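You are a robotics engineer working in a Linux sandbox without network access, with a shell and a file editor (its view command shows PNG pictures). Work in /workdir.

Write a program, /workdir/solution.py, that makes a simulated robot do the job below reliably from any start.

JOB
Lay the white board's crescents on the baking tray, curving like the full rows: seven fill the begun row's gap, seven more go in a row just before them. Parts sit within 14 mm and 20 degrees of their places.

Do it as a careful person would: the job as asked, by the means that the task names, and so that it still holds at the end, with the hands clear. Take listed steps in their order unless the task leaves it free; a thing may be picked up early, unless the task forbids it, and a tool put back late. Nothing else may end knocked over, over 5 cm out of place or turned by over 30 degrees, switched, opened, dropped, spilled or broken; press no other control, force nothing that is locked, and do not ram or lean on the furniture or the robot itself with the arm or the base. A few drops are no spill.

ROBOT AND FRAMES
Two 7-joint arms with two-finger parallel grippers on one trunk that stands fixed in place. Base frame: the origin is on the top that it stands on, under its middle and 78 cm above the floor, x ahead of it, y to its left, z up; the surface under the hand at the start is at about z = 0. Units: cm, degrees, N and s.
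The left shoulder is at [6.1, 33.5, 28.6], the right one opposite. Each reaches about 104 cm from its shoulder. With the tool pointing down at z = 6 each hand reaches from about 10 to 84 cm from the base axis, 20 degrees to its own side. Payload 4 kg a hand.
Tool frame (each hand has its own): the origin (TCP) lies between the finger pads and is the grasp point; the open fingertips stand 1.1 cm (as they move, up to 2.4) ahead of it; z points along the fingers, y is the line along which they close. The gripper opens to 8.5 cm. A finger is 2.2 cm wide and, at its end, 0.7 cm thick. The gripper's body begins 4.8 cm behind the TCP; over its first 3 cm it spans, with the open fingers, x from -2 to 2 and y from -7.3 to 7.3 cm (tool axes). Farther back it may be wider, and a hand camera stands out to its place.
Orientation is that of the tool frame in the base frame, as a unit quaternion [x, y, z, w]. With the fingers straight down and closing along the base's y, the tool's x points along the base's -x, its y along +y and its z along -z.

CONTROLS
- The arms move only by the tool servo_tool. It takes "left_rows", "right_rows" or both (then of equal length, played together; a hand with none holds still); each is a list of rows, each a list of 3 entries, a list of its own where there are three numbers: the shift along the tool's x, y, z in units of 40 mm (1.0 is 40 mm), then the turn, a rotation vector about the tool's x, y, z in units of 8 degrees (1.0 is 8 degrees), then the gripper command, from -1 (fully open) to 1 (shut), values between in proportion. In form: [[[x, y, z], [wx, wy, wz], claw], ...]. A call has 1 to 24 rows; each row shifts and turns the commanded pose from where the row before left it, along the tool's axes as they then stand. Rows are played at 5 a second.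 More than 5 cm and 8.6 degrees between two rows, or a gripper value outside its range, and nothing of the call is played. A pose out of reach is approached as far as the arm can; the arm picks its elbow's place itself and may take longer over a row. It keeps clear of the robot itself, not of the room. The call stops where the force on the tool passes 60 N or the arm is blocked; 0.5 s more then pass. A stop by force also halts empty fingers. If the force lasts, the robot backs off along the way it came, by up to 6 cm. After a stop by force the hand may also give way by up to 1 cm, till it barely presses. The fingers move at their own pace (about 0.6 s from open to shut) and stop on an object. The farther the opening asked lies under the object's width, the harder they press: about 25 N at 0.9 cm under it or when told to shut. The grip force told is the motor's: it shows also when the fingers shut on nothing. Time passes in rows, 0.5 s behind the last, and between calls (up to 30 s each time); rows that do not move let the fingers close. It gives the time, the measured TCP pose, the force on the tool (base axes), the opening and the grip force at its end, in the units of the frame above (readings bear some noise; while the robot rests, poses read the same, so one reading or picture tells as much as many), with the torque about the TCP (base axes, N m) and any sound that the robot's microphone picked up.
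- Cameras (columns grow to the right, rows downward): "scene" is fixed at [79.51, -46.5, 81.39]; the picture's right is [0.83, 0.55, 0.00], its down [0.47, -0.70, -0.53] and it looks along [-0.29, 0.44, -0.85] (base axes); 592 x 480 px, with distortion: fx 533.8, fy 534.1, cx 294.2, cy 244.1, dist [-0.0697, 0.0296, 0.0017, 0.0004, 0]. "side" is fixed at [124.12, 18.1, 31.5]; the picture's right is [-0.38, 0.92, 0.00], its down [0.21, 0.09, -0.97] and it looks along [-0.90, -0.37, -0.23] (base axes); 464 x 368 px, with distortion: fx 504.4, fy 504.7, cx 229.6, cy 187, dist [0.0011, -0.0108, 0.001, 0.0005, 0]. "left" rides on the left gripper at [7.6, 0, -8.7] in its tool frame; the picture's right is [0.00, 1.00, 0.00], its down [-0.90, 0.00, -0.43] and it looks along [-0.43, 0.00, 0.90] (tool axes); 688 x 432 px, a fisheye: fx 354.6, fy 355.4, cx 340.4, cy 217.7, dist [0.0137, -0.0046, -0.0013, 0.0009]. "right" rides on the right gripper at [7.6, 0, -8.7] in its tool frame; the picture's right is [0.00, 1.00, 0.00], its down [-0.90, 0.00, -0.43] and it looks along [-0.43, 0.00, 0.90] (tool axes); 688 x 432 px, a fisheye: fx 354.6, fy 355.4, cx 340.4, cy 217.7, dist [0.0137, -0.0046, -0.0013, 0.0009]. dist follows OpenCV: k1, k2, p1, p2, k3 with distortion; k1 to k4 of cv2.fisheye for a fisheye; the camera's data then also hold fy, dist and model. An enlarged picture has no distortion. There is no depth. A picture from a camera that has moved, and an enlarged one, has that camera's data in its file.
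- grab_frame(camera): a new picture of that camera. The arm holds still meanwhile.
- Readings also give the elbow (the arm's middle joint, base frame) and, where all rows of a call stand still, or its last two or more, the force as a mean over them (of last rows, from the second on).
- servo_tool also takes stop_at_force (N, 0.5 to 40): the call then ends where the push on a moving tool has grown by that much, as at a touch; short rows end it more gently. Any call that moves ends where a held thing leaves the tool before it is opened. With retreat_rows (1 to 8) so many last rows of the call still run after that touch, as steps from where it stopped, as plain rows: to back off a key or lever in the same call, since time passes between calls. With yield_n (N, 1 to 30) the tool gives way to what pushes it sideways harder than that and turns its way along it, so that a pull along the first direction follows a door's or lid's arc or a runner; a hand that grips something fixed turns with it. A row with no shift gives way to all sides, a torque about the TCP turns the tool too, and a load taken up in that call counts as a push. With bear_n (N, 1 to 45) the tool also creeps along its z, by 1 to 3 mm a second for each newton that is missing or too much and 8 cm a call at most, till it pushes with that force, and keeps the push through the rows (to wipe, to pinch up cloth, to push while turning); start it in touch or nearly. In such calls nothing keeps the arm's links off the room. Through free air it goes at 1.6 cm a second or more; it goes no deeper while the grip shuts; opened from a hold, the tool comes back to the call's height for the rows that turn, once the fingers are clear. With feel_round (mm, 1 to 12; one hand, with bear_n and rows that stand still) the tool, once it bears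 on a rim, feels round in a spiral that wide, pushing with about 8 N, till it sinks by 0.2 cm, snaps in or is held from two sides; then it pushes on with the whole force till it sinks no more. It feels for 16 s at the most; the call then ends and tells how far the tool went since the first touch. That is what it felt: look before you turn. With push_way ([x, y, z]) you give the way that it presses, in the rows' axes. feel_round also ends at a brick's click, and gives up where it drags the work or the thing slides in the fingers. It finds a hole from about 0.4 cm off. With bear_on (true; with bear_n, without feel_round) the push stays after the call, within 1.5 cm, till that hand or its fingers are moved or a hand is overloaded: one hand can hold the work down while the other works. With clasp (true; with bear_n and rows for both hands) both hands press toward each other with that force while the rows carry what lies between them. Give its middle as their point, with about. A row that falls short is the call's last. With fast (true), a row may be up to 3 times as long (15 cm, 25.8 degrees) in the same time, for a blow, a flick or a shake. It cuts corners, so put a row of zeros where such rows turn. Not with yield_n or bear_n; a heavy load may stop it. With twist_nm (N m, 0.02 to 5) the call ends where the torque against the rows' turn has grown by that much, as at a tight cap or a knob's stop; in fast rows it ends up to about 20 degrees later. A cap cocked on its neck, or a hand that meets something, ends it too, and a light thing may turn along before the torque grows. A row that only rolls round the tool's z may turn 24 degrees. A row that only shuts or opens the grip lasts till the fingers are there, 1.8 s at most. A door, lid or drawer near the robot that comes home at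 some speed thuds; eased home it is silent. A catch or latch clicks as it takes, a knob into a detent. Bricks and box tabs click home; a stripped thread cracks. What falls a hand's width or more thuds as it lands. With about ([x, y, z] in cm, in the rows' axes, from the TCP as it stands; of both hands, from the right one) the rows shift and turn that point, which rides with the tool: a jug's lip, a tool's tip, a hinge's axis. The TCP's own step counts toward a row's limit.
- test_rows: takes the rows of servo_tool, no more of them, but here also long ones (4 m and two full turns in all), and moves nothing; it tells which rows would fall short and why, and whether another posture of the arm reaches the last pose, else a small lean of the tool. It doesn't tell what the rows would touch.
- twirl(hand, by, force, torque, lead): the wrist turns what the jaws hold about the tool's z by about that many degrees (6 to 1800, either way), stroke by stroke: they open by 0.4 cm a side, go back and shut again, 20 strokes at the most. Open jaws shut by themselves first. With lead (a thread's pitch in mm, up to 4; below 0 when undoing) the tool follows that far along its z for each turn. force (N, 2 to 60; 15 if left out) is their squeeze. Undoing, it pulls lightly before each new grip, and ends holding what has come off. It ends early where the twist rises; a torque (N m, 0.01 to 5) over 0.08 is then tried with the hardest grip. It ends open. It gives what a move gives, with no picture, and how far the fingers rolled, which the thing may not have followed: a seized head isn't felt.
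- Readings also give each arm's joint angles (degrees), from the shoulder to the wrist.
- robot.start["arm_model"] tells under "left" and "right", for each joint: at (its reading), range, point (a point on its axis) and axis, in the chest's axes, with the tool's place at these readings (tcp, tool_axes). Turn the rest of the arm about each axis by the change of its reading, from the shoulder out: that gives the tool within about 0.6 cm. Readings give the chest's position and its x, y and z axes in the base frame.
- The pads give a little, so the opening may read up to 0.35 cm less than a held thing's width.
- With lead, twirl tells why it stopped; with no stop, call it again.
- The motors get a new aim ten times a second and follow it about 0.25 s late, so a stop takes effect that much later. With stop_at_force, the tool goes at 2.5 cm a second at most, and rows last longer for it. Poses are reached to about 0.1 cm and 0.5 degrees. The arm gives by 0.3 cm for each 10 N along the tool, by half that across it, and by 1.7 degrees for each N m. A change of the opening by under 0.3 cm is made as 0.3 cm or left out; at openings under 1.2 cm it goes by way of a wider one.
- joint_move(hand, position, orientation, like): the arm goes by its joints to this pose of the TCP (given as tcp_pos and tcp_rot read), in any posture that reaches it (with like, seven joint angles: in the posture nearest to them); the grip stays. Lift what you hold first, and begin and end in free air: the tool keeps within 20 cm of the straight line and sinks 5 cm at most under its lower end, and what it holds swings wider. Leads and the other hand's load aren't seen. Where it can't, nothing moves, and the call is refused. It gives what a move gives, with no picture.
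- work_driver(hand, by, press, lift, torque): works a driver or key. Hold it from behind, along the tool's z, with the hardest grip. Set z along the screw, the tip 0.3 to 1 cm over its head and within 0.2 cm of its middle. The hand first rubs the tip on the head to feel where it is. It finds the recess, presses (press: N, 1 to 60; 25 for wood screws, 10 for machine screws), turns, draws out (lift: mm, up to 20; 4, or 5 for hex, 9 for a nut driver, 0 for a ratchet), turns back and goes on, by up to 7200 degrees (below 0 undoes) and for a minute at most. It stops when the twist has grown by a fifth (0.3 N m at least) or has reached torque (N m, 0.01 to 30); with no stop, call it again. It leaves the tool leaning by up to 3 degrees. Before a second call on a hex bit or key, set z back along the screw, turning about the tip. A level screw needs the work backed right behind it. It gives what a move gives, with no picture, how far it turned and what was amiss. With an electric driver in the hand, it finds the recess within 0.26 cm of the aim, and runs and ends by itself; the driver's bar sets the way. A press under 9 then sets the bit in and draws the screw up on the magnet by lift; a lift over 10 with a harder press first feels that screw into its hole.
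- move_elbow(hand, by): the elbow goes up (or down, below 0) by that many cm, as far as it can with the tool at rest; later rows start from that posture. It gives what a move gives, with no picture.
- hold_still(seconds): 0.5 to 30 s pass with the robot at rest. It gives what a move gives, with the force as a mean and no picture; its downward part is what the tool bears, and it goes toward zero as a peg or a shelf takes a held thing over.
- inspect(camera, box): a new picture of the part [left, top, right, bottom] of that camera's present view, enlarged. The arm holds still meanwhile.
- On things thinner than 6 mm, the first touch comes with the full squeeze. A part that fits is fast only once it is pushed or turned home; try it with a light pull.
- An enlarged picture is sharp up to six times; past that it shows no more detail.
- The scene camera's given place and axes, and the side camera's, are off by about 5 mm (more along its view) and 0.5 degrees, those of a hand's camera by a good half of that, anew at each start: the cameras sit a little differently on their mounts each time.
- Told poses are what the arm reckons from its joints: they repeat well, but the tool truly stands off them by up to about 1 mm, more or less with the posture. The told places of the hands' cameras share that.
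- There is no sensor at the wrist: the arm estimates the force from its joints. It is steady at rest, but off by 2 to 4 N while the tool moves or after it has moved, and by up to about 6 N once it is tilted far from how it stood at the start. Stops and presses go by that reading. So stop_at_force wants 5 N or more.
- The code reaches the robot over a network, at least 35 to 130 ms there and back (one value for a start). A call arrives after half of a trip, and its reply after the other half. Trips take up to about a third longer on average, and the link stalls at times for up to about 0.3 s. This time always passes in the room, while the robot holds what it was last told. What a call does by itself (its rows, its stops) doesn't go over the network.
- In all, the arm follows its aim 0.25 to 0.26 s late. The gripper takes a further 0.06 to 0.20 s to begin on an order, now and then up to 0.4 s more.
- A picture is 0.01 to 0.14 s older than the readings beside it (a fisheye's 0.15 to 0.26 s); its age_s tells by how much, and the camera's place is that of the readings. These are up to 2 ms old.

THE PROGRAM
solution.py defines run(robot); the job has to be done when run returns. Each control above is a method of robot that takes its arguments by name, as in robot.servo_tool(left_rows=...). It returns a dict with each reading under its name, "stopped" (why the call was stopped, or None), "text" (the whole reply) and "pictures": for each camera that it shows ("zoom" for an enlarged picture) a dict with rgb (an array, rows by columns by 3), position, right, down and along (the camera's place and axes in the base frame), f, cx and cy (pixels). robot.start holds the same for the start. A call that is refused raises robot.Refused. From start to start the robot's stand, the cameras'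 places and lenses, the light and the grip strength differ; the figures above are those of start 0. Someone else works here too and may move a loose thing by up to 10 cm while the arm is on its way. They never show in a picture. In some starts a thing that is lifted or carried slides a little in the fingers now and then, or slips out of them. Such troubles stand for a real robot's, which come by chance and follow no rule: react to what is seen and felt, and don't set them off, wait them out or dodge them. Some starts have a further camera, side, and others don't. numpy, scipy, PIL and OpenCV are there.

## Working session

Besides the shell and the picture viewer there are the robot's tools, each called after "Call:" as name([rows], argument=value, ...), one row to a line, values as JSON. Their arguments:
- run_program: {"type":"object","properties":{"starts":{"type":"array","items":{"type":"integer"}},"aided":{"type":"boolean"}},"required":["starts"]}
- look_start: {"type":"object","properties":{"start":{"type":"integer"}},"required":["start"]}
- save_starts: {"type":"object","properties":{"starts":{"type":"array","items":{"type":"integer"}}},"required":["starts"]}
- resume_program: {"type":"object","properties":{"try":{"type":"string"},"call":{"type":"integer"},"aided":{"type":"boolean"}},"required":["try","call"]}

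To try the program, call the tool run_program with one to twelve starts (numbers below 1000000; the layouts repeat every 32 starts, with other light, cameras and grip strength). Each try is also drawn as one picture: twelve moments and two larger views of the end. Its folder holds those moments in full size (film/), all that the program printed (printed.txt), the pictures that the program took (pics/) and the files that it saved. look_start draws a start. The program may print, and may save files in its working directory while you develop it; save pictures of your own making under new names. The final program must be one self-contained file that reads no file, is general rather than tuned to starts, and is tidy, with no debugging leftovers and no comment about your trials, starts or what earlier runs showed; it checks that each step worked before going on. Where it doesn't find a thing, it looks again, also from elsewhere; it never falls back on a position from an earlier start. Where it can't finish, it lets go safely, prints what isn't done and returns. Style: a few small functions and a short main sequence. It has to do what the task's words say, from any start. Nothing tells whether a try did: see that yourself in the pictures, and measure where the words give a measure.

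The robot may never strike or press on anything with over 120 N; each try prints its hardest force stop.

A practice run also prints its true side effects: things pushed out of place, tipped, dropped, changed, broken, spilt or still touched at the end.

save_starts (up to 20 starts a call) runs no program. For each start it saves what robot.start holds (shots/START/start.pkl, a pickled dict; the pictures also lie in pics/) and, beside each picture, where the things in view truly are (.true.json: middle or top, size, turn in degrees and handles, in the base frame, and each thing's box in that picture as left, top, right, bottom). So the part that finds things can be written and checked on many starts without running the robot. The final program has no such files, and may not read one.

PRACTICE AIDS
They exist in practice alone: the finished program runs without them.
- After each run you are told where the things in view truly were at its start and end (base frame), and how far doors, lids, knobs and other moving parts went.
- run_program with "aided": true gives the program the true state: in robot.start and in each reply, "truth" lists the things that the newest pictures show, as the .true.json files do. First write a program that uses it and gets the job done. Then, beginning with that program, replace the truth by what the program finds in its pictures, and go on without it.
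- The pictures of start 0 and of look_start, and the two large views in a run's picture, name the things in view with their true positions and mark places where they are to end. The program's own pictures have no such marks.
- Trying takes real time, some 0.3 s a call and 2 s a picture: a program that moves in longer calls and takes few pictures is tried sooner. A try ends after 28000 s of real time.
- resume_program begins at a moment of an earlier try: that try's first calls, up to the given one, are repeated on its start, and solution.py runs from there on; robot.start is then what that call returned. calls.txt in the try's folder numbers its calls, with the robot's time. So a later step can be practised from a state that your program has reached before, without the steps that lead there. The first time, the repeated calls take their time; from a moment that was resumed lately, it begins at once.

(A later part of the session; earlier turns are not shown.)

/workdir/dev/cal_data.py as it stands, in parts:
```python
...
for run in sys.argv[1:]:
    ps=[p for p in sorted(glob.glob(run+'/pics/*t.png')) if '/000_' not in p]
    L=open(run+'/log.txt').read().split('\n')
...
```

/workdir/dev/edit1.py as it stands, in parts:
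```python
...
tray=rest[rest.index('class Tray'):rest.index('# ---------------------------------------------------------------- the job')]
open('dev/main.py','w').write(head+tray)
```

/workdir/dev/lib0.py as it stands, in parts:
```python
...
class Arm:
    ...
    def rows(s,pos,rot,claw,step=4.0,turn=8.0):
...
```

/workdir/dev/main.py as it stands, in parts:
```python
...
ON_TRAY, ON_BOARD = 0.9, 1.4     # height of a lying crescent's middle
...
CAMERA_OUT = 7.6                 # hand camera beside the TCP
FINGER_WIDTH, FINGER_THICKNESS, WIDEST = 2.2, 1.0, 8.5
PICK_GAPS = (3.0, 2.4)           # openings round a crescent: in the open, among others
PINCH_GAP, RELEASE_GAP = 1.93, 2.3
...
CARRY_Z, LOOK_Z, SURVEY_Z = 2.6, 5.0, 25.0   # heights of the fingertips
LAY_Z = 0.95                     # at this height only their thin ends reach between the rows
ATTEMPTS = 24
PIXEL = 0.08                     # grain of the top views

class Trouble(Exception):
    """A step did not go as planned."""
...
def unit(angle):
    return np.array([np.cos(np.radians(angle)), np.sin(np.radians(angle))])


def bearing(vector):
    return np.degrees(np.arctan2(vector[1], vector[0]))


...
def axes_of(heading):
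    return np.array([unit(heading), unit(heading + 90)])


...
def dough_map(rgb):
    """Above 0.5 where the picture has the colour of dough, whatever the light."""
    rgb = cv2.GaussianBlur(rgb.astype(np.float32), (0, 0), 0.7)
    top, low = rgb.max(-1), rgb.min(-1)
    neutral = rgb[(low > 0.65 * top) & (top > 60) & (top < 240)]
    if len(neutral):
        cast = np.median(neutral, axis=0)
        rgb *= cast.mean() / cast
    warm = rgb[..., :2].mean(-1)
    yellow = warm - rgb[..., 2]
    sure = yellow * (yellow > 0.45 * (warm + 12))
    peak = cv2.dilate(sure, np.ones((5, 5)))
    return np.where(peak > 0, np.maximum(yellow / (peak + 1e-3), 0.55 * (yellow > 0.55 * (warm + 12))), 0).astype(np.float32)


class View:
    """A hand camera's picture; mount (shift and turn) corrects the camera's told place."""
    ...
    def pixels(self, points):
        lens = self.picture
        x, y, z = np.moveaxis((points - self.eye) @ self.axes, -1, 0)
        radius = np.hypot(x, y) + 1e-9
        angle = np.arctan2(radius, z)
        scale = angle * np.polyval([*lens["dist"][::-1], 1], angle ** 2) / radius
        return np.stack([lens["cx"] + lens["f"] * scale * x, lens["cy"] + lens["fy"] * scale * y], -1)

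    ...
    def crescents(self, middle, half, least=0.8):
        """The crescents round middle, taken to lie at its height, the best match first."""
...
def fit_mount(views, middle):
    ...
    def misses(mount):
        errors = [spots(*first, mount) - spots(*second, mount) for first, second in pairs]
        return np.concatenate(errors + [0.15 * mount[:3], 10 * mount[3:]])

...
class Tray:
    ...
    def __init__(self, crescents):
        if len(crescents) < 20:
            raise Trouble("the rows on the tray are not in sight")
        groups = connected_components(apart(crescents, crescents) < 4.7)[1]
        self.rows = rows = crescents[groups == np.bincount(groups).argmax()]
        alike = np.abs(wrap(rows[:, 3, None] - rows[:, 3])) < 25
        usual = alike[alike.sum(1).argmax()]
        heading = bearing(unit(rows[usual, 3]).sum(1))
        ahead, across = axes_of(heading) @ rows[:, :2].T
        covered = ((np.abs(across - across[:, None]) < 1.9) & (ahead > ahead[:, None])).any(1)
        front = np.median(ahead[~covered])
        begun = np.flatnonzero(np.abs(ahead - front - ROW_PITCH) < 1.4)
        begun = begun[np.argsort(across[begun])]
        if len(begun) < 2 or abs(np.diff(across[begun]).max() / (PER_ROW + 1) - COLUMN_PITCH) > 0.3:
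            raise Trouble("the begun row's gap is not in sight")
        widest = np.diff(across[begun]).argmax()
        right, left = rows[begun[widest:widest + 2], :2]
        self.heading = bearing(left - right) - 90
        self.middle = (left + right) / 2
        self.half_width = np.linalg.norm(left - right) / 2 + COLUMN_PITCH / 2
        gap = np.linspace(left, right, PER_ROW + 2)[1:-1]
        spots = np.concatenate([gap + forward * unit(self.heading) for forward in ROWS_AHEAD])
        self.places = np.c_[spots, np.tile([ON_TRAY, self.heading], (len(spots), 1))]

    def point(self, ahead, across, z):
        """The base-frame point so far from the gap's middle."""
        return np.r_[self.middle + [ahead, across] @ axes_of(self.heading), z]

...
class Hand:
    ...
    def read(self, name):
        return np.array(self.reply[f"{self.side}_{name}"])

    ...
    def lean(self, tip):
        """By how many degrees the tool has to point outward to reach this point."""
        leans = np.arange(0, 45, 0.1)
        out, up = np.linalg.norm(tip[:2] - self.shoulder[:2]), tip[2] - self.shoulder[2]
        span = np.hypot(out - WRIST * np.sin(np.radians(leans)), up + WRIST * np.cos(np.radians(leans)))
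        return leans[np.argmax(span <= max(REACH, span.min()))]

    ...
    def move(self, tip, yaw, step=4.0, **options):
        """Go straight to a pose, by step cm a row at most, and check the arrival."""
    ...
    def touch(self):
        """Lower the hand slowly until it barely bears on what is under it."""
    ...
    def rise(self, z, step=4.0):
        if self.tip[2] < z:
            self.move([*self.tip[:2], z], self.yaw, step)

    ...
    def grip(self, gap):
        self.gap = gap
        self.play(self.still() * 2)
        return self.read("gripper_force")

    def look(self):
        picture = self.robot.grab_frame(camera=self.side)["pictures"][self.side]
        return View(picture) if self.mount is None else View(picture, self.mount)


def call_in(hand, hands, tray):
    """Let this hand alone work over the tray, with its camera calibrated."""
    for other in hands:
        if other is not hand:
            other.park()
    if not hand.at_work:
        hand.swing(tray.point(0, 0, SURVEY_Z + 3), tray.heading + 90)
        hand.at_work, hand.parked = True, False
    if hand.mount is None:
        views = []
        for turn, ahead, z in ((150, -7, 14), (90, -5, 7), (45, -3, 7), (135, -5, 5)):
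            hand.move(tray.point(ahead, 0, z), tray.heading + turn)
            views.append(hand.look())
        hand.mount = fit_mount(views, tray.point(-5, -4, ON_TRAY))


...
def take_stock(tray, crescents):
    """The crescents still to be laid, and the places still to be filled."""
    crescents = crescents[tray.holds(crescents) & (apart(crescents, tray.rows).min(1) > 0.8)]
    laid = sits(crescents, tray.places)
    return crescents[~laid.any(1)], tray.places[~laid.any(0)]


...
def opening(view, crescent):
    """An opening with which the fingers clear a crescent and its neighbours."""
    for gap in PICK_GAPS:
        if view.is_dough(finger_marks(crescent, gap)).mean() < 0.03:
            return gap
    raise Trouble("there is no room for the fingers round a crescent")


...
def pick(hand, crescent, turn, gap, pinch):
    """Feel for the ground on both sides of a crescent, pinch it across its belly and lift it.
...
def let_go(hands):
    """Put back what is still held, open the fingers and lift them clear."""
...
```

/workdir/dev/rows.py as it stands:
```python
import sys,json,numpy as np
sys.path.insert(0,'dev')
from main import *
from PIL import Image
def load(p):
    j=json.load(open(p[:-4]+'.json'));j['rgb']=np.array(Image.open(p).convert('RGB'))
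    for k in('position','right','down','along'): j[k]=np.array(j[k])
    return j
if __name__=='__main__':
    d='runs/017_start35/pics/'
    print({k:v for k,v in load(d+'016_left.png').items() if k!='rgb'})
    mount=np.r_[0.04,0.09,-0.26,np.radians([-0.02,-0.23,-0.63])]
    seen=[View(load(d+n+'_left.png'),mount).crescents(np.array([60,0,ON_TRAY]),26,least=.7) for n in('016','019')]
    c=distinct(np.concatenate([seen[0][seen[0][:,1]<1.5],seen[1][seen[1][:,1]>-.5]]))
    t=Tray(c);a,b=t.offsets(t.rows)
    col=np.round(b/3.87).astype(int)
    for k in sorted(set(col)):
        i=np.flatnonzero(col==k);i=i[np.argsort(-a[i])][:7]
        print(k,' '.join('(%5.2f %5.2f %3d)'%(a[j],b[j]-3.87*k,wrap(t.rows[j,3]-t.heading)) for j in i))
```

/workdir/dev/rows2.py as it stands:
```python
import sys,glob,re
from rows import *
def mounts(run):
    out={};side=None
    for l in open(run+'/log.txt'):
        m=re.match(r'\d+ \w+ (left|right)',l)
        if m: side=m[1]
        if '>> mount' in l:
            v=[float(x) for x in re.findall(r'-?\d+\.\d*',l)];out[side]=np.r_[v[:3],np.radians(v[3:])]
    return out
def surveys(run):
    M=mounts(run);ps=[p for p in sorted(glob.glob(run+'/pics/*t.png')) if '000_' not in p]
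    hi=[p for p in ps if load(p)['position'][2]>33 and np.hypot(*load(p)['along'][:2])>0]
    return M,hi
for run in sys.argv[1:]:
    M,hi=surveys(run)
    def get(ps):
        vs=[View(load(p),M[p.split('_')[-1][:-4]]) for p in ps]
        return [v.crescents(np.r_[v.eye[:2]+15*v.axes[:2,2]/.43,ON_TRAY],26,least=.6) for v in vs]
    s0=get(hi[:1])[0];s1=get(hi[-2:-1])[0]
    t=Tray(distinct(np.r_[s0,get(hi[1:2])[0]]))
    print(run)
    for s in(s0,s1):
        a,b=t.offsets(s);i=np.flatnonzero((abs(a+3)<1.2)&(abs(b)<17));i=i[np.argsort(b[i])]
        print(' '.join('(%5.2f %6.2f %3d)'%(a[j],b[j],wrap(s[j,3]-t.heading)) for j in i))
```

```bash
cd /workdir && cat > dev/cal_eval.py <<'E'
import pickle,numpy as np
from scipy.optimize import least_squares
from scipy.spatial.transform import Rotation as R
from scipy.spatial.distance import cdist
D=pickle.load(open('dev/cal.pkl','rb'))
def spots(eye,axes,c,m):
    e=eye+axes@m[:3];a=axes@R.from_rotvec(m[3:6]).as_matrix()
    r=(c[:,:3]-eye)@axes@a.T
    return (e+r*(c[:,2:3]-e[2])/r[:,2:])[:,:2]
def pairs(V):
    P=[]
    for a in range(len(V)):
        for b in range(a):
            i,j=np.nonzero(cdist(V[a][2][:,:2],V[b][2][:,:2])<1.4);P.append((a,i,b,j))
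    return P
def old(V,wt=.15,wr=10):
    P=pairs(V)
    def f(m):
        S=[spots(*v,m) for v in V]
        return np.concatenate([(S[a][i]-S[b][j]).ravel() for a,i,b,j in P]+[wt*m[:3],wr*m[3:]])
    return least_squares(f,np.zeros(6),loss='soft_l1',f_scale=.05).x
def new(V,k,near=99):
    V=[(e,a,c[np.hypot(*(c[:,:2]-e[:2]).T)<near*(e[2]-.9)]) for e,a,c in V]
    P=pairs(V);w=k/np.r_[.25,.25,.45,np.radians([.3,.3,.3])]
    def f(m):
        S=[spots(*v,m) for v in V]
        return np.concatenate([.2*np.tanh((S[a][i]-S[b][j]).ravel()/.2) for a,i,b,j in P]+[w*m])
    return least_squares(f,np.zeros(6),x_scale=1/w).x
def err(d,m):
    E=[]
    for e,a,s,t in d['ev']:
        h=np.radians(s[3]);E.append(spots(e,a,s[None],m)[0]-t[:2]-.085*np.array([np.cos(h),np.sin(h)]))
    return np.sqrt((np.array(E)**2).sum(1).mean())
def sverr(d,m):
    if not d['sv']: return np.nan
    V=d['cal']+d['sv'];S=[spots(*v,m) for v in V]
    return np.median(np.concatenate([np.linalg.norm(S[a][i]-S[b][j],axis=1) for a,i,b,j in pairs(V) if a>3 and b<4]))
var={'none':lambda d:np.zeros(6),'old':lambda d:old(d['cal']),'old+sv':lambda d:old(d['cal']+d['sv']),
 'k.2':lambda d:new(d['cal'],.2),'k.4':lambda d:new(d['cal'],.4),'k.1+sv':lambda d:new(d['cal']+d['sv'],.1),'k.3+sv':lambda d:new(d['cal']+d['sv'],.3),'k.15sv near':lambda d:new(d['cal']+d['sv'],.15,.8)}
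print(' '*14,' | '.join('%-13s'%k for k in var));T=[]
for key,d in D.items():
    row=[]
    for f in var.values():
        m=f(d);row.append((err(d,m),sverr(d,m),np.degrees(-.43*m[4]+.9*m[5])))
    T.append(row);print(key[0][5:].replace('_start','/').ljust(7),key[1].ljust(6),' | '.join('%.2f %.2f %+.1f'%r for r in row).replace('0.','.').replace('nan','  -'))
print(np.round(np.sqrt(np.nanmean(np.array(T)**2,0)),3))
E
python3 dev/cal_eval.py
```

```text
               none          | old           | old+sv        | k.2           | k.4           | k.1+sv        | k.3+sv        | k.15sv near  
017/35  left   .13 .12 +.0 | .14 .21 -.6 | .17 .05 -.0 | .15 .10 -.1 | .16 .06 -.0 | .17 .05 -.0 | .17 .05 -.0 | .18 .05 -.0
017/35  right  .09   - +.0 | .13   - +.5 | .13   - +.5 | .13   - +.0 | .13   - +.0 | .13   - +.2 | .13   - +.0 | .13   - +.1
017/47  right  .37 .38 +.0 | .08 .39 -1.5 | .07 .04 -.2 | .07 .12 -.1 | .08 .15 -.0 | .07 .04 -.2 | .07 .04 -.2 | .07 .04 -.2
017/47  left   .13 .33 +.0 | .12 .15 -.5 | .11 .04 -.3 | .13 .15 -.1 | .14 .17 -.0 | .11 .05 -.3 | .11 .05 -.3 | .11 .04 -.3
017/8   right  .41 .29 +.0 | .07 .13 -.4 | .08 .04 -.0 | .07 .05 -.1 | .08 .05 -.0 | .08 .04 -.0 | .08 .04 -.0 | .09 .04 -.0
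020/35  left   .11 .13 +.0 | .18 .13 -.4 | .18 .05 -.1 | .18 .09 -.0 | .19 .09 -.0 | .18 .05 -.1 | .18 .06 -.1 | .18 .05 -.1
020/35  right  .09   - +.0 | .08   - -.8 | .08   - -.8 | .09   - -.1 | .09   - -.0 | .09   - -.2 | .09   - -.0 | .08   - -.1
020/47  right  .39 .37 +.0 | .07 .08 +.1 | .07 .04 -.1 | .07 .07 +.0 | .08 .09 +.0 | .07 .04 -.1 | .07 .05 -.1 | .07 .05 -.1
020/47  left   .10 .26 +.0 | .10 .09 -.2 | .10 .04 -.3 | .10 .10 -.1 | .10 .11 -.0 | .10 .04 -.3 | .09 .04 -.3 | .10 .04 -.3
021/33  right  .31 .25 +.0 | .09 .33 -1.1 | .12 .05 +.2 | .09 .09 -.0 | .08 .13 +.0 | .12 .05 +.2 | .11 .05 +.2 | .12 .05 +.2
021/37  right  .34 .32 +.0 | .06 .17 -.1 | .07 .05 +.3 | .06 .17 -.0 | .07 .20 -.0 | .07 .05 +.3 | .06 .05 +.3 | .07 .05 +.3
021/37  left   .12 .39 +.0 | .05 .34 -.9 | .09 .04 -.1 | .07 .12 -.0 | .06 .10 +.0 | .09 .04 -.1 | .09 .04 -.1 | .09 .04 -.1
021/44  right  .36 .36 +.0 | .09 .08 +.2 | .08 .05 +.1 | .08 .05 +.1 | .08 .12 +.0 | .08 .05 +.1 | .08 .05 +.1 | .08 .05 +.0
021/49  left   .44 .32 +.0 | .08 .24 +.7 | .07 .04 -.1 | .07 .13 +.1 | .07 .11 +.0 | .07 .04 -.1 | .07 .04 -.1 | .07 .04 -.1
021/49  right  .32   - +.0 | .14   - -.2 | .14   - -.2 | .14   - -.0 | .14   - -.0 | .14   - -.1 | .14   - -.0 | .14   - -.1
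021/59  left   .17 .22 +.0 | .08 .15 +.3 | .10 .03 +.1 | .08 .11 +.0 | .08 .13 +.0 | .10 .03 +.1 | .10 .03 +.1 | .10 .03 +.1
021/59  right  .71   - +.0 | .10   - -.3 | .10   - -.3 | .11   - -.0 | .11   - -.0 | .11   - -.1 | .11   - -.0 | .10   - -.1
021/62  left   .32 .20 +.0 | .09 .33 +.7 | .09 .05 -.2 | .09 .12 +.0 | .09 .13 +.0 | .09 .05 -.2 | .10 .06 -.1 | .10 .05 -.2
021/62  right  .48 .55 +.0 | .15 .70 -2.4 | .17 .07 -.6 | .17 .27 -.1 | .17 .34 -.0 | .17 .07 -.6 | .17 .07 -.6 | .17 .07 -.6
[[0.329 0.319 0.   ]
 [0.106 0.283 0.823]
 [0.113 0.046 0.294]
 [0.108 0.128 0.073]
 [0.111 0.148 0.027]
 [0.112 0.047 0.209]
 [0.112 0.048 0.187]
 [0.113 0.047 0.192]]
```

```bash
cd /workdir && python3 - <<'E'
s=open('dev/main.py').read()
def rep(a,b):
    global s
    assert s.count(a)==1,(s.count(a),a)
    s=s.replace(a,b)
rep('''        for turn, ahead, z in ((150, -7, 14), (90, -5, 7), (45, -3, 7), (135, -5, 5)):
            hand.move(tray.point(ahead, 0, z), tray.heading + turn)
''','''        for *spot, turn in CALIBRATION_POSES:
            hand.move(tray.point(*spot), tray.heading + turn)
''')
rep('''ATTEMPTS = 24
''','''# Ahead of the gap, to its left, height, and yaw against the rows.
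CALIBRATION_POSES = ((-7, 0, 14, 150), (-5, 0, 7, 90), (-3, 0, 7, 45), (-5, 0, LOOK_Z, 135),
                     (11, 8, SURVEY_Z, 90), (11, -8, SURVEY_Z, 90))
ATTEMPTS = 24
''')
rep('[0.15 * mount[:3], 10 * mount[3:]]','[0.3 * mount[:3], 20 * mount[3:]]')
rep('tray.rows).min(1) > 0.8','tray.rows).min(1) > 1.4')
rep('np.tile([ON_TRAY, self.heading]','np.tile([ON_TRAY, heading]')
open('dev/main.py','w').write(s)
E
cat dev/main.py dev/log.py > solution.py; python3 - <<'E'
import glob,ast,numpy as np
for pat in('017','02[01]'):
    E=np.array([ast.literal_eval(l.split('laid')[1].strip()) for f in glob.glob(f'/workdir/runs/{pat}_*/log.txt') for l in open(f) if 'laid [' in l]);E[:,3]=(E[:,3]+180)%360-180
    print(pat,len(E),np.round(E.mean(0),2),np.round(E.std(0),2),np.abs(E).max(0))
E
python3 dev/rows2.py runs/021_start{33,37,44,49,59} | cut -c1-170; cat runs/02[01]_*/log.txt | grep -c 'left the tool'; cat runs/02[01]_*/log.txt | grep -o 'gap 1\.[0-9]* gf [0-9.]*' | sort -k4 -n | tail -3
```

```text
017 42 [0.01 0.04 0.   0.96] [0.04 0.07 0.   0.96] [0.1  0.2  0.   2.64]
02[01] 112 [0.05 0.06 0.   1.26] [0.1  0.12 0.   1.44] [0.27 0.53 0.   5.36]
runs/021_start33
(-2.89 -15.55   0) (-3.22 -11.83   3) (-3.04  -8.01   1) (-3.09  -4.31   9) (-3.26  -0.11  -7) (-2.89   3.75  12) (-2.96   7.76   5) (-2.95  11.76   3) (-3.27  15.59  -4)
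(-2.88 -15.64   0) (-3.21 -11.90   4) (-3.03  -8.10   0) (-3.09  -4.36  10) (-3.26  -0.16  -6) (-2.87   3.64  11) (-2.96   7.67   5) (-2.92  11.59   0) (-3.23  15.37 -10)
runs/021_start37
(-2.90 -15.52  -1) (-3.22 -11.78   4) (-3.02  -7.95   0) (-3.10  -4.20  13) (-3.24  -0.03  -8) (-2.88   3.80  14) (-2.94   7.87   7) (-2.93  11.79   2) (-3.23  15.51  -8)
(-3.00 -15.46   0) (-3.31 -11.72   4) (-3.13  -7.96   0) (-3.19  -4.22  10) (-3.36  -0.07  -8) (-2.97   3.78  12) (-3.07   7.85   7) (-3.05  11.71   1) (-3.61  13.61 -164
runs/021_start44
(-2.90 -15.47  -1) (-3.20 -11.78   2) (-3.01  -7.91   1) (-3.06  -4.20  10) (-3.23  -0.04  -8) (-2.87   3.80  12) (-2.93   7.82   5) (-2.92  11.73   0) (-3.20  15.47  -6)
(-2.75 -15.37   0) (-3.07 -11.64   3) (-2.89  -7.86   0) (-2.94  -4.12  11) (-3.09   0.01  -8) (-2.74   3.87  12) (-2.81   7.86   6) (-2.80  11.80   2) (-3.11  15.50 -10)
runs/021_start49
(-2.88 -15.58   0) (-3.22 -11.85   3) (-3.03  -8.03   0) (-3.08  -4.28  10) (-3.25  -0.13  -8) (-2.89   3.76  12) (-2.97   7.83   6) (-2.94  11.78   1) (-3.22  15.54  -9)
(-2.92 -15.47   0) (-3.24 -11.74   4) (-3.05  -7.93   0) (-3.12  -4.18  10) (-3.28  -0.03  -9) (-2.89   3.86  12) (-2.97   7.93   6) (-2.92  11.82   0) (-3.22  15.63 -10)
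runs/021_start59
(-2.89 -15.49   0) (-3.20 -11.79   3) (-3.02  -7.98   1) (-3.08  -4.29   9) (-3.24  -0.13  -7) (-2.88   3.71  12) (-2.86   7.62  -5) (-2.78  11.80   5) (-3.17  15.72  15)
(-2.89 -15.48   0) (-3.19 -11.80   3) (-3.00  -7.99   0) (-3.05  -4.28   8) (-3.23  -0.13  -8) (-2.86   3.75  12) (-2.94   7.79   6) (-3.12  11.55   1)
0
gap 1.95 gf 1.5
gap 1.92 gf 1.7
gap 1.92 gf 1.8
```

```bash
cd /workdir && cat > dev/ends.py <<'E'
# top views of the rows from the last two (survey) pictures of each run
import sys,glob
from rows import *
ims=[]
for run in sys.argv[1:]:
    ps=[p for p in sorted(glob.glob(run+'/pics/*t.png')) if '/000_' not in p][-2:]
    vs=[View(load(p)) for p in ps]
    h=bearing(-vs[0].axes[:,0]);mid=(vs[0].eye+vs[1].eye)[:2]/2+7.6*unit(h+90)-11*unit(h)
    a,b=np.mgrid[-13:13:.1,-22:20:.1]
    pts=np.dstack([mid+np.dstack([a,b])@axes_of(h),np.full_like(a,.9)])
    tv=[cv2.remap(v.picture['rgb'],v.pixels(pts).astype(np.float32),None,cv2.INTER_CUBIC) for v in vs]
    im=np.ascontiguousarray(np.where((b<-2)[...,None],tv[0],tv[1]))
    cv2.putText(im,run.split('/')[-1],(150,245),0,.6,(255,0,0),2);ims.append(im)
while len(ims)%3: ims.append(0*ims[0])
Image.fromarray(np.vstack([np.hstack(ims[k:k+3]) for k in range(0,len(ims),3)])).save('dev/ends.png')
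E
python3 dev/ends.py runs/021_*
```

```text
(no output)
```

View /workdir/dev/ends.png

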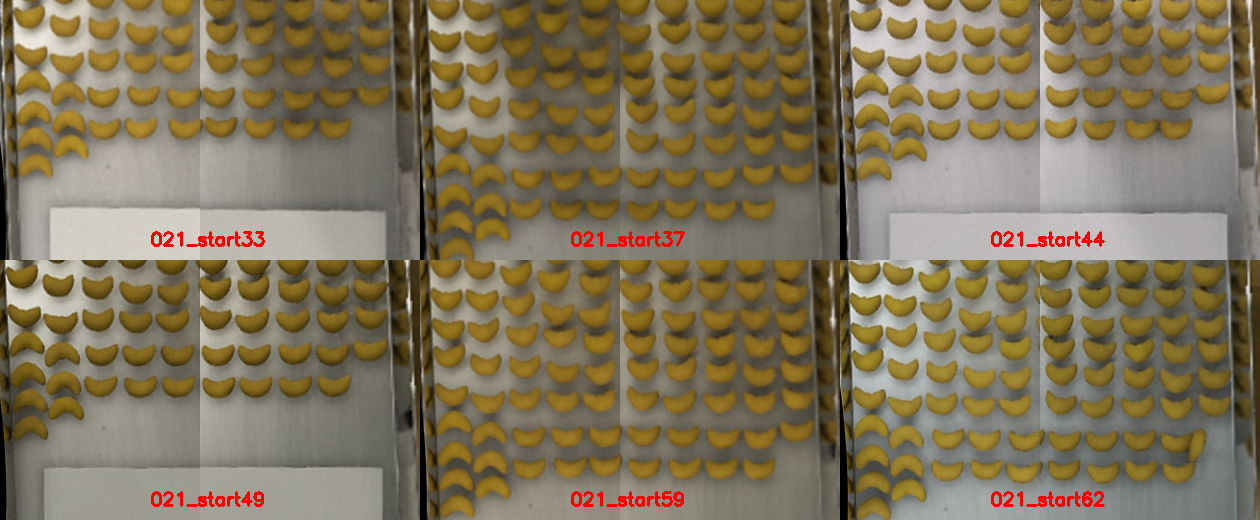

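```bash
cd /workdir && python3 - <<'E'
import glob,ast,re,numpy as np
for f in sorted(glob.glob('runs/01[67]_*/log.txt')+glob.glob('runs/02[01]_*/log.txt')):
    L=open(f).read().split('\n')
    E=np.array([[float(x) for x in l.split()[-2:]] for l in L if 'in hand' in l])
    H=np.array([t for l in L if 'truth:' in l for t in ast.literal_eval(l.split('truth:')[1].strip()) if t[2]>2])
    print(f[5:-8],np.abs(E).max(0),'z',H[:,2].min(),H[:,2].max(),'tilt',H[:,4].max())
E
```

```text
016_start15 [0.27 4.4 ] z 2.9 3.1 tilt 6.0
016_start21 [0.12 1.8 ] z 3.0 3.2 tilt 6.0
016_start4 [0.27 3.1 ] z 2.9 3.2 tilt 9.0
017_start35 [0.17 2.1 ] z 2.9 3.2 tilt 8.0
017_start47 [0.23 2.1 ] z 2.9 3.2 tilt 7.0
017_start8 [0.14 1.3 ] z 3.0 3.2 tilt 1.0
020_start35 [0.1 4.7] z 3.0 3.2 tilt 3.0
020_start47 [0.3 3. ] z 2.9 3.1 tilt 7.0
021_start33 [0.2 1.9] z 2.9 3.1 tilt 9.0
021_start37 [0.19 2.5 ] z 3.0 3.1 tilt 1.0
021_start44 [0.27 2.4 ] z 2.9 3.2 tilt 8.0
021_start49 [0.15 2.3 ] z 3.0 3.1 tilt 1.0
021_start59 [0.2 2.2] z 3.0 3.2 tilt 5.0
021_start62 [0.16 3.6 ] z 3.1 3.2 tilt 6.0
```

```bash
cd /workdir && sed -n '/^def call_in/,$p' dev/main.py
```

```text
def call_in(hand, hands, tray):
    """Let this hand alone work over the tray, with its camera calibrated."""
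    for other in hands:
        if other is not hand:
            other.park()
    if not hand.at_work:
        hand.swing(tray.point(0, 0, SURVEY_Z + 3), tray.heading + 90)
        hand.at_work, hand.parked = True, False
    if hand.mount is None:
        views = []
        for *spot, turn in CALIBRATION_POSES:
            hand.move(tray.point(*spot), tray.heading + turn)
            views.append(hand.look())
        hand.mount = fit_mount(views, tray.point(-5, -4, ON_TRAY))


# ---------------------------------------------------------------- the job

def lookouts(robot, hands):
    """Lists of views to search for the tray: from where the hands stand, then from elsewhere."""
    yield [View(robot.start["pictures"][hand.side]) for hand in hands]
    left, right = hands
    for spot in ((50, -12), (50, 6), (50, -30), (60, -12), (38, -12)):
        left.park()
        right.swing(np.r_[spot, SURVEY_Z + 3], 180)
        right.at_work = right.parked = False
        yield [right.look()]


def find_tray(robot, hands):
    """Fix the rows roughly, then measure them with the nearer hand's calibrated camera."""
    for attempt, views in enumerate(lookouts(robot, hands)):
        try:
            seen = [view.crescents(np.r_[view.eye[:2] + 28 * view.axes[:2, 2], ON_TRAY], 36) for view in views]
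            rough = Tray(distinct(np.concatenate(seen)))
            hand = min(hands, key=lambda hand: np.linalg.norm(hand.shoulder[:2] - rough.middle))
            call_in(hand, hands, rough)
            return Tray(survey(hand, rough, attempt))
        except Trouble as trouble:
            print(f"Looking again: {trouble}.")
    raise Trouble("the tray was not found")


def survey(hand, tray, attempt):
    """All crescents on the tray and the board; each attempt looks from another spot."""
    hand.rise(LOOK_Z)
    found = []
    for side in (-1, 1):
        hand.move(tray.point((11, 15, 7)[attempt % 3], 8 * side, SURVEY_Z), tray.heading + 90)
        seen = hand.look().crescents(tray.point(11, 0, ON_TRAY), 26, least=(0.7, 0.7, 0.6)[attempt % 3])
        found.append(seen[side * tray.offsets(seen)[1] > -1])
    return distinct(np.concatenate(found))


def sits(crescents, places):
    """For each crescent and each place, whether the one lies well in the other."""
    return (apart(crescents, places) < 0.7) & (np.abs(wrap(crescents[:, 3, None] - places[:, 3])) < 12)


def take_stock(tray, crescents):
    """The crescents still to be laid, and the places still to be filled."""
    crescents = crescents[tray.holds(crescents) & (apart(crescents, tray.rows).min(1) > 1.4)]
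    laid = sits(crescents, tray.places)
    return crescents[~laid.any(1)], tray.places[~laid.any(0)]


def next_pair(tray, loose, empty, failures):
    """Which crescent goes next and where: the gap's places first, and no path over waiting crescents."""
    queue = np.argsort(tray.offsets(loose)[0] + TRAY_AHEAD * failures)
    near = apart(loose, empty) < 2.6
    blocked = near.sum(0) - near[queue[0]] > 0
    gap = tray.offsets(empty)[0] < ROW_PITCH / 2
    row = np.flatnonzero(next(part for part in (gap & ~blocked, ~blocked, blocked) if part.any()))
    places = linear_sum_assignment(apart(loose[queue[:len(row)]], empty[row]) ** 2)[1]
    return queue[0], row[places[0]]


def choose_grip(hands, tray, crescent, place):
    """The hand, and its yaw against the crescent's heading, that suit both the pick and the place."""
    def cost(option):
        hand, turn = option
        total = 4 * (not hand.at_work) + 3 * (turn < 0)
        for spot, over_rim in ((crescent, 1), (place, 1000)):
            camera = spot[:2] - CAMERA_OUT * unit(spot[3] + turn)
            one_finger_high = abs(unit(hand.twist(spot, spot[3]))[0])
            total += ((2 + one_finger_high) * hand.lean(spot) / 4) ** 2
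            total += 10 * max(0, abs(hand.twist(spot, spot[3] + turn) - 180) - 162)
            total += over_rim * max(0, tray.offsets(camera)[1] - tray.half_width)
        return total

    return min(((hand, turn) for hand in hands for turn in (90, -90)), key=cost)


def finger_marks(crescent, gap):
    """A grid of points under the two fingers, opened by gap round a crescent."""
    out = gap / 2 + np.linspace(0.1, FINGER_THICKNESS, 7)
    marks = np.dstack(np.meshgrid(np.r_[-out, out], np.linspace(-0.5, 0.5, 21) * FINGER_WIDTH))
    return np.pad(marks @ axes_of(crescent[3]), ((0, 0), (0, 0), (0, 1))) + crescent[:3]


def locate(hand, crescent, turn):
    """Look at a crescent from close above; give the view and the crescent's pose in it."""
    hand.rise(LOOK_Z)
    hand.gap = PICK_GAPS[0]
    hand.move([*crescent[:2], LOOK_Z], crescent[3] + turn)
    view = hand.look()
    seen = view.crescents(np.r_[crescent[:2], ON_BOARD], 1.5, least=0.6)
    if not len(seen) or abs(wrap(seen[0, 3] - crescent[3])) > 25:
        raise Trouble("a crescent is no longer where it was")
    return view, seen[0]


def opening(view, crescent):
    """An opening with which the fingers clear a crescent and its neighbours."""
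    for gap in PICK_GAPS:
        if view.is_dough(finger_marks(crescent, gap)).mean() < 0.03:
            return gap
    raise Trouble("there is no room for the fingers round a crescent")


def shove(hand, tray, view, crescent):
    """Push a crescent a little way into the open with the shut fingers, toward the rows if it can be."""
    for turn in (180, 150, -150, 120, -120, 90, -90, 45, -45, 0):
        way = np.r_[3.5 * unit(tray.heading + turn), 0, 0]
        behind, before = crescent - way, crescent + way
        if all(tray.holds(spot, 1.3) and view.is_dough(square(spot, 1.3)).mean() < 0.02 for spot in (behind, before)):
            hand.gap = 0
            hand.move([*behind[:2], LOOK_Z], hand.yaw)
            for spot in (behind, crescent):
                hand.move([*spot[:2], LAY_Z + 0.03 * hand.lean(spot)], hand.yaw, step=0.5, stop_at_force=6)
            return hand.rise(LOOK_Z, step=1.0)


def pick(hand, crescent, turn, gap, pinch):
    """Feel for the ground on both sides of a crescent, pinch it across its belly and lift it.

    The jaws press hard on a thing that is a millimetre over the opening asked, so they close
    to a bare touch only.
    """
    yaw, lean = crescent[3] + turn, hand.lean(crescent)
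    hand.gap = gap
    hand.move([*crescent[:2], CARRY_Z], yaw, step=1.0, stop_at_force=8)
    hand.touch()
    if hand.tip[2] > ON_BOARD - HALF_HEIGHT + 0.25 + 0.04 * lean:
        raise Trouble("a finger has landed on something")
    hand.gap = RELEASE_GAP
    hand.move(hand.tip + [0, 0, max(0, 0.12 - 0.02 * lean)], yaw)
    if hand.grip(pinch) > DENTS:
        raise Trouble("the fingers press too hard")
    hand.taken_from = hand.tip, yaw
    hand.rise(CARRY_Z, step=0.5)


def aim(hand, tray, place, turn):
    """Carry the crescent up to the rows; give the hand's pose that suits how it sits in the fingers."""
    yaw = place[3] + turn
    hand.move(tray.point(ROWS_AHEAD[1] + 3.5, tray.offsets(place)[1], CARRY_Z), yaw, step=3.0)
    view = hand.look()
    held = view.crescents(hand.tip + [0, 0, HALF_HEIGHT - 0.1], 1.3, least=0.5)
    if not len(held):
        hand.taken_from = None
        raise Trouble("the crescent is not in the fingers")
    if view.is_dough(spine(place)[None]).mean() > 0.15:
        raise Trouble("something lies in the place")
    off_centre, slew = (held[0, :2] - hand.tip[:2]) @ unit(yaw), wrap(held[0, 3] - place[3])
    print("   in hand", round(off_centre, 2), round(slew, 1))
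    if abs(slew) > 20:
        raise Trouble("the crescent sits askew in the fingers")
    return place[:2] - off_centre * unit(yaw), yaw - np.clip(slew, -12, 12)


def set_down(hand, tip, yaw):
    hand.rise(CARRY_Z, step=0.7)
    hand.move([*tip[:2], CARRY_Z], yaw, step=3.0)
    hand.move(tip, yaw, step=0.5, stop_at_force=8)
    hand.grip(RELEASE_GAP)
    hand.taken_from = None
    hand.rise(CARRY_Z, step=0.7)


def transfer(hands, tray, crescent, place, failures):
    """Lay one crescent. One that keeps failing is shifted, and then pinched a little narrower."""
    hand, turn = choose_grip(hands, tray, crescent, place)
    call_in(hand, hands, tray)
    view, crescent = locate(hand, crescent, turn)
    if failures % 3 == 2:
        shove(hand, tray, view, crescent)
        raise Trouble("a crescent could not be taken where it lay")
    gap = opening(view, crescent)
    print(hand.side, turn, np.round(crescent, 2).tolist(), "->", np.round(place, 2).tolist(), "lean %.1f" % hand.lean(crescent), gap)
    pick(hand, crescent, turn, gap, PINCH_GAP - 0.05 * np.clip(failures - 5, 0, 8))
    spot, yaw = aim(hand, tray, place, turn)
    set_down(hand, np.r_[spot, LAY_Z], yaw)
    hand.rise(LOOK_Z)
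    laid = hand.look().crescents(place, 1.5, least=0.6)
    if len(laid): print("   laid", np.round(laid[0] - place, 2).tolist())
    if not sits(laid, place[None]).any():
        raise Trouble("a crescent does not sit in its place")


def let_go(hands):
    """Put back what is still held, open the fingers and lift them clear."""
    for hand in hands:
        if hand.at_work:
            with suppress(Trouble):
                if hand.taken_from:
                    set_down(hand, *hand.taken_from)
            hand.grip(max(hand.gap, RELEASE_GAP))
            hand.taken_from = None
            hand.rise(LOOK_Z, step=1.0)


def fill(hands, tray):
    """Lay crescents until a survey shows every place filled."""
    loose, failures, empty = np.zeros((0, 4)), np.zeros(0), tray.places
    for attempt in range(ATTEMPTS):
        try:
            hand = max(hands, key=lambda hand: (hand.mount is not None, hand.at_work))
            call_in(hand, hands, tray)
            seen, empty = take_stock(tray, survey(hand, tray, attempt))
            print(len(seen), "loose,", len(empty), "empty")
            if not len(empty):
                return
            old, new = linear_sum_assignment(apart(loose, seen))
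            loose, failures = seen, np.bincount(new, failures[old], len(seen)).astype(float)
            while len(loose) and len(empty):
                i, j = next_pair(tray, loose, empty, failures)
                failures[i] += 1
                transfer(hands, tray, loose[i], empty[j], failures[i] - 1)
                loose, failures, empty = np.delete(loose, i, 0), np.delete(failures, i), np.delete(empty, j, 0)
        except Trouble as trouble:
            print(f"Looking again: {trouble}.")
            let_go(hands)
    if len(empty):
        raise Trouble(f"{len(empty)} of the places are still empty")


def run(robot):
    hands = [Hand(robot, "left"), Hand(robot, "right")]
    try:
        fill(hands, find_tray(robot, hands))
        print("Both rows are laid.")
    except Trouble as trouble:
        print(f"The rows are not complete: {trouble}.")
        with suppress(Trouble):
            let_go(hands)
```

```bash
cd /workdir && cp dev/main.py dev/main_v3.py && python3 - <<'E'
s=open('dev/main.py').read()
def rep(a,b):
    global s
    assert s.count(a)==1,(s.count(a),a)
    s=s.replace(a,b)
rep('''    print("   in hand", round(off_centre, 2), round(slew, 1))\n''','')
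rep('''    print(hand.side, turn, np.round(crescent, 2).tolist(), "->", np.round(place, 2).tolist(), "lean %.1f" % hand.lean(crescent), gap)\n''','')
rep('''    if len(laid): print("   laid", np.round(laid[0] - place, 2).tolist())\n''','')
rep('''            print(len(seen), "loose,", len(empty), "empty")\n''','')
rep('''    gap = opening(view, crescent)
    pick(hand, crescent, turn, gap, PINCH''','''    pick(hand, crescent, turn, opening(view, crescent), PINCH''')
rep('WIDEST = 2.2, 1.0, 8.5','WIDEST = 2.2, 1.25, 8.5')
rep('''step=1.0, stop_at_force=8)
    hand.touch()
''','''step=1.0, stop_at_force=8)
    if not len(hand.look().crescents(crescent, 0.6, least=0.5)):
        raise Trouble("a crescent is not under the fingers")
    hand.touch()
''')
rep('''            hand.grip(max(hand.gap, RELEASE_GAP))
            hand.taken_from = None
            hand.rise(LOOK_Z, step=1.0)
''','''            hand.taken_from = None
            with suppress(Trouble):
                hand.grip(max(hand.gap, RELEASE_GAP))
                hand.rise(LOOK_Z, step=1.0)
''')
rep('''        print(f"The rows are not complete: {trouble}.")
        with suppress(Trouble):
            let_go(hands)
''','''        let_go(hands)
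        print(f"The rows are not complete: {trouble}.")
''')
rep('''            return hand.rise(LOOK_Z, step=1.0)
''','''            hand.rise(LOOK_Z, step=1.0)
            return
''')
rep('''    return np.where(peak > 0, np.maximum(yellow / (peak + 1e-3), 0.55 * (yellow > 0.55 * (warm + 12))), 0).astype(np.float32)
''','''    share = np.maximum(yellow / (peak + 1e-3), 0.55 * (yellow > 0.55 * (warm + 12)))
    return np.where(peak > 0, share, 0).astype(np.float32)
''')
open('dev/main.py','w').write(s)
E
cp dev/main.py solution.py; python3 -c "import solution"; python3 -m pyflakes solution.py 2>&1 | head; awk 'length>120' solution.py; grep -n 'print(' solution.py; sed -n 1,46p solution.py
```

```text
python3.13: No module named pyflakes
421:            print(f"Looking again: {trouble}.")
612:            print(f"Looking again: {trouble}.")
622:        print("Both rows are laid.")
625:        print(f"The rows are not complete: {trouble}.")
"""Lay the board's crescents into the begun row's gap and into a row before it.

A crescent or a place is an array [x, y, z, heading]: its middle in the base frame (cm) and the
bearing (degrees) in which its belly points. All looking is done with the hand cameras.
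"""
from contextlib import suppress

import cv2
import numpy as np
from scipy.optimize import least_squares, linear_sum_assignment
from scipy.sparse.csgraph import connected_components
from scipy.spatial.distance import cdist
from scipy.spatial.transform import Rotation

PER_ROW = 7
COLUMN_PITCH = 3.85
ROW_PITCH = 3.0
ROWS_AHEAD = (0.4, 3.55)         # the two rows, set forward to leave room for a finger behind each
TRAY_AHEAD = 31.0                # how far the tray runs on beyond the begun row
ON_TRAY, ON_BOARD = 0.9, 1.4     # height of a lying crescent's middle
HALF_HEIGHT = 0.6

# A crescent's body is a chain of balls along an arc.
_ALONG = np.linspace(-1, 1, 21)
SPINE = np.c_[1.37 * np.cos(1.35 * _ALONG) - 1.2, 1.37 * np.sin(1.35 * _ALONG)]
GIRTH = 0.79 - 0.56 * _ALONG ** 2

TIP = 2.36                       # fingertips ahead of the TCP, jaws nearly shut
WRIST = 33.3                     # wrist behind the fingertips
REACH = 72.8                     # greatest distance from shoulder to wrist that is used
CAMERA_OUT = 7.6                 # hand camera beside the TCP
FINGER_WIDTH, FINGER_THICKNESS, WIDEST = 2.2, 1.25, 8.5
PICK_GAPS = (3.0, 2.4)           # openings round a crescent: in the open, among others
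PINCH_GAP, RELEASE_GAP = 1.93, 2.3
DENTS = 7.0                      # grip force that marks the dough
CARRY_Z, LOOK_Z, SURVEY_Z = 2.6, 5.0, 25.0   # heights of the fingertips
LAY_Z = 0.95                     # at this height only their thin ends reach between the rows
# Ahead of the gap, to its left, height, and yaw against the rows.
CALIBRATION_POSES = ((-7, 0, 14, 150), (-5, 0, 7, 90), (-3, 0, 7, 45), (-5, 0, LOOK_Z, 135),
                     (11, 8, SURVEY_Z, 90), (11, -8, SURVEY_Z, 90))
ATTEMPTS = 24
PIXEL = 0.08                     # grain of the top views


class Trouble(Exception):
    """A step did not go as planned."""
```

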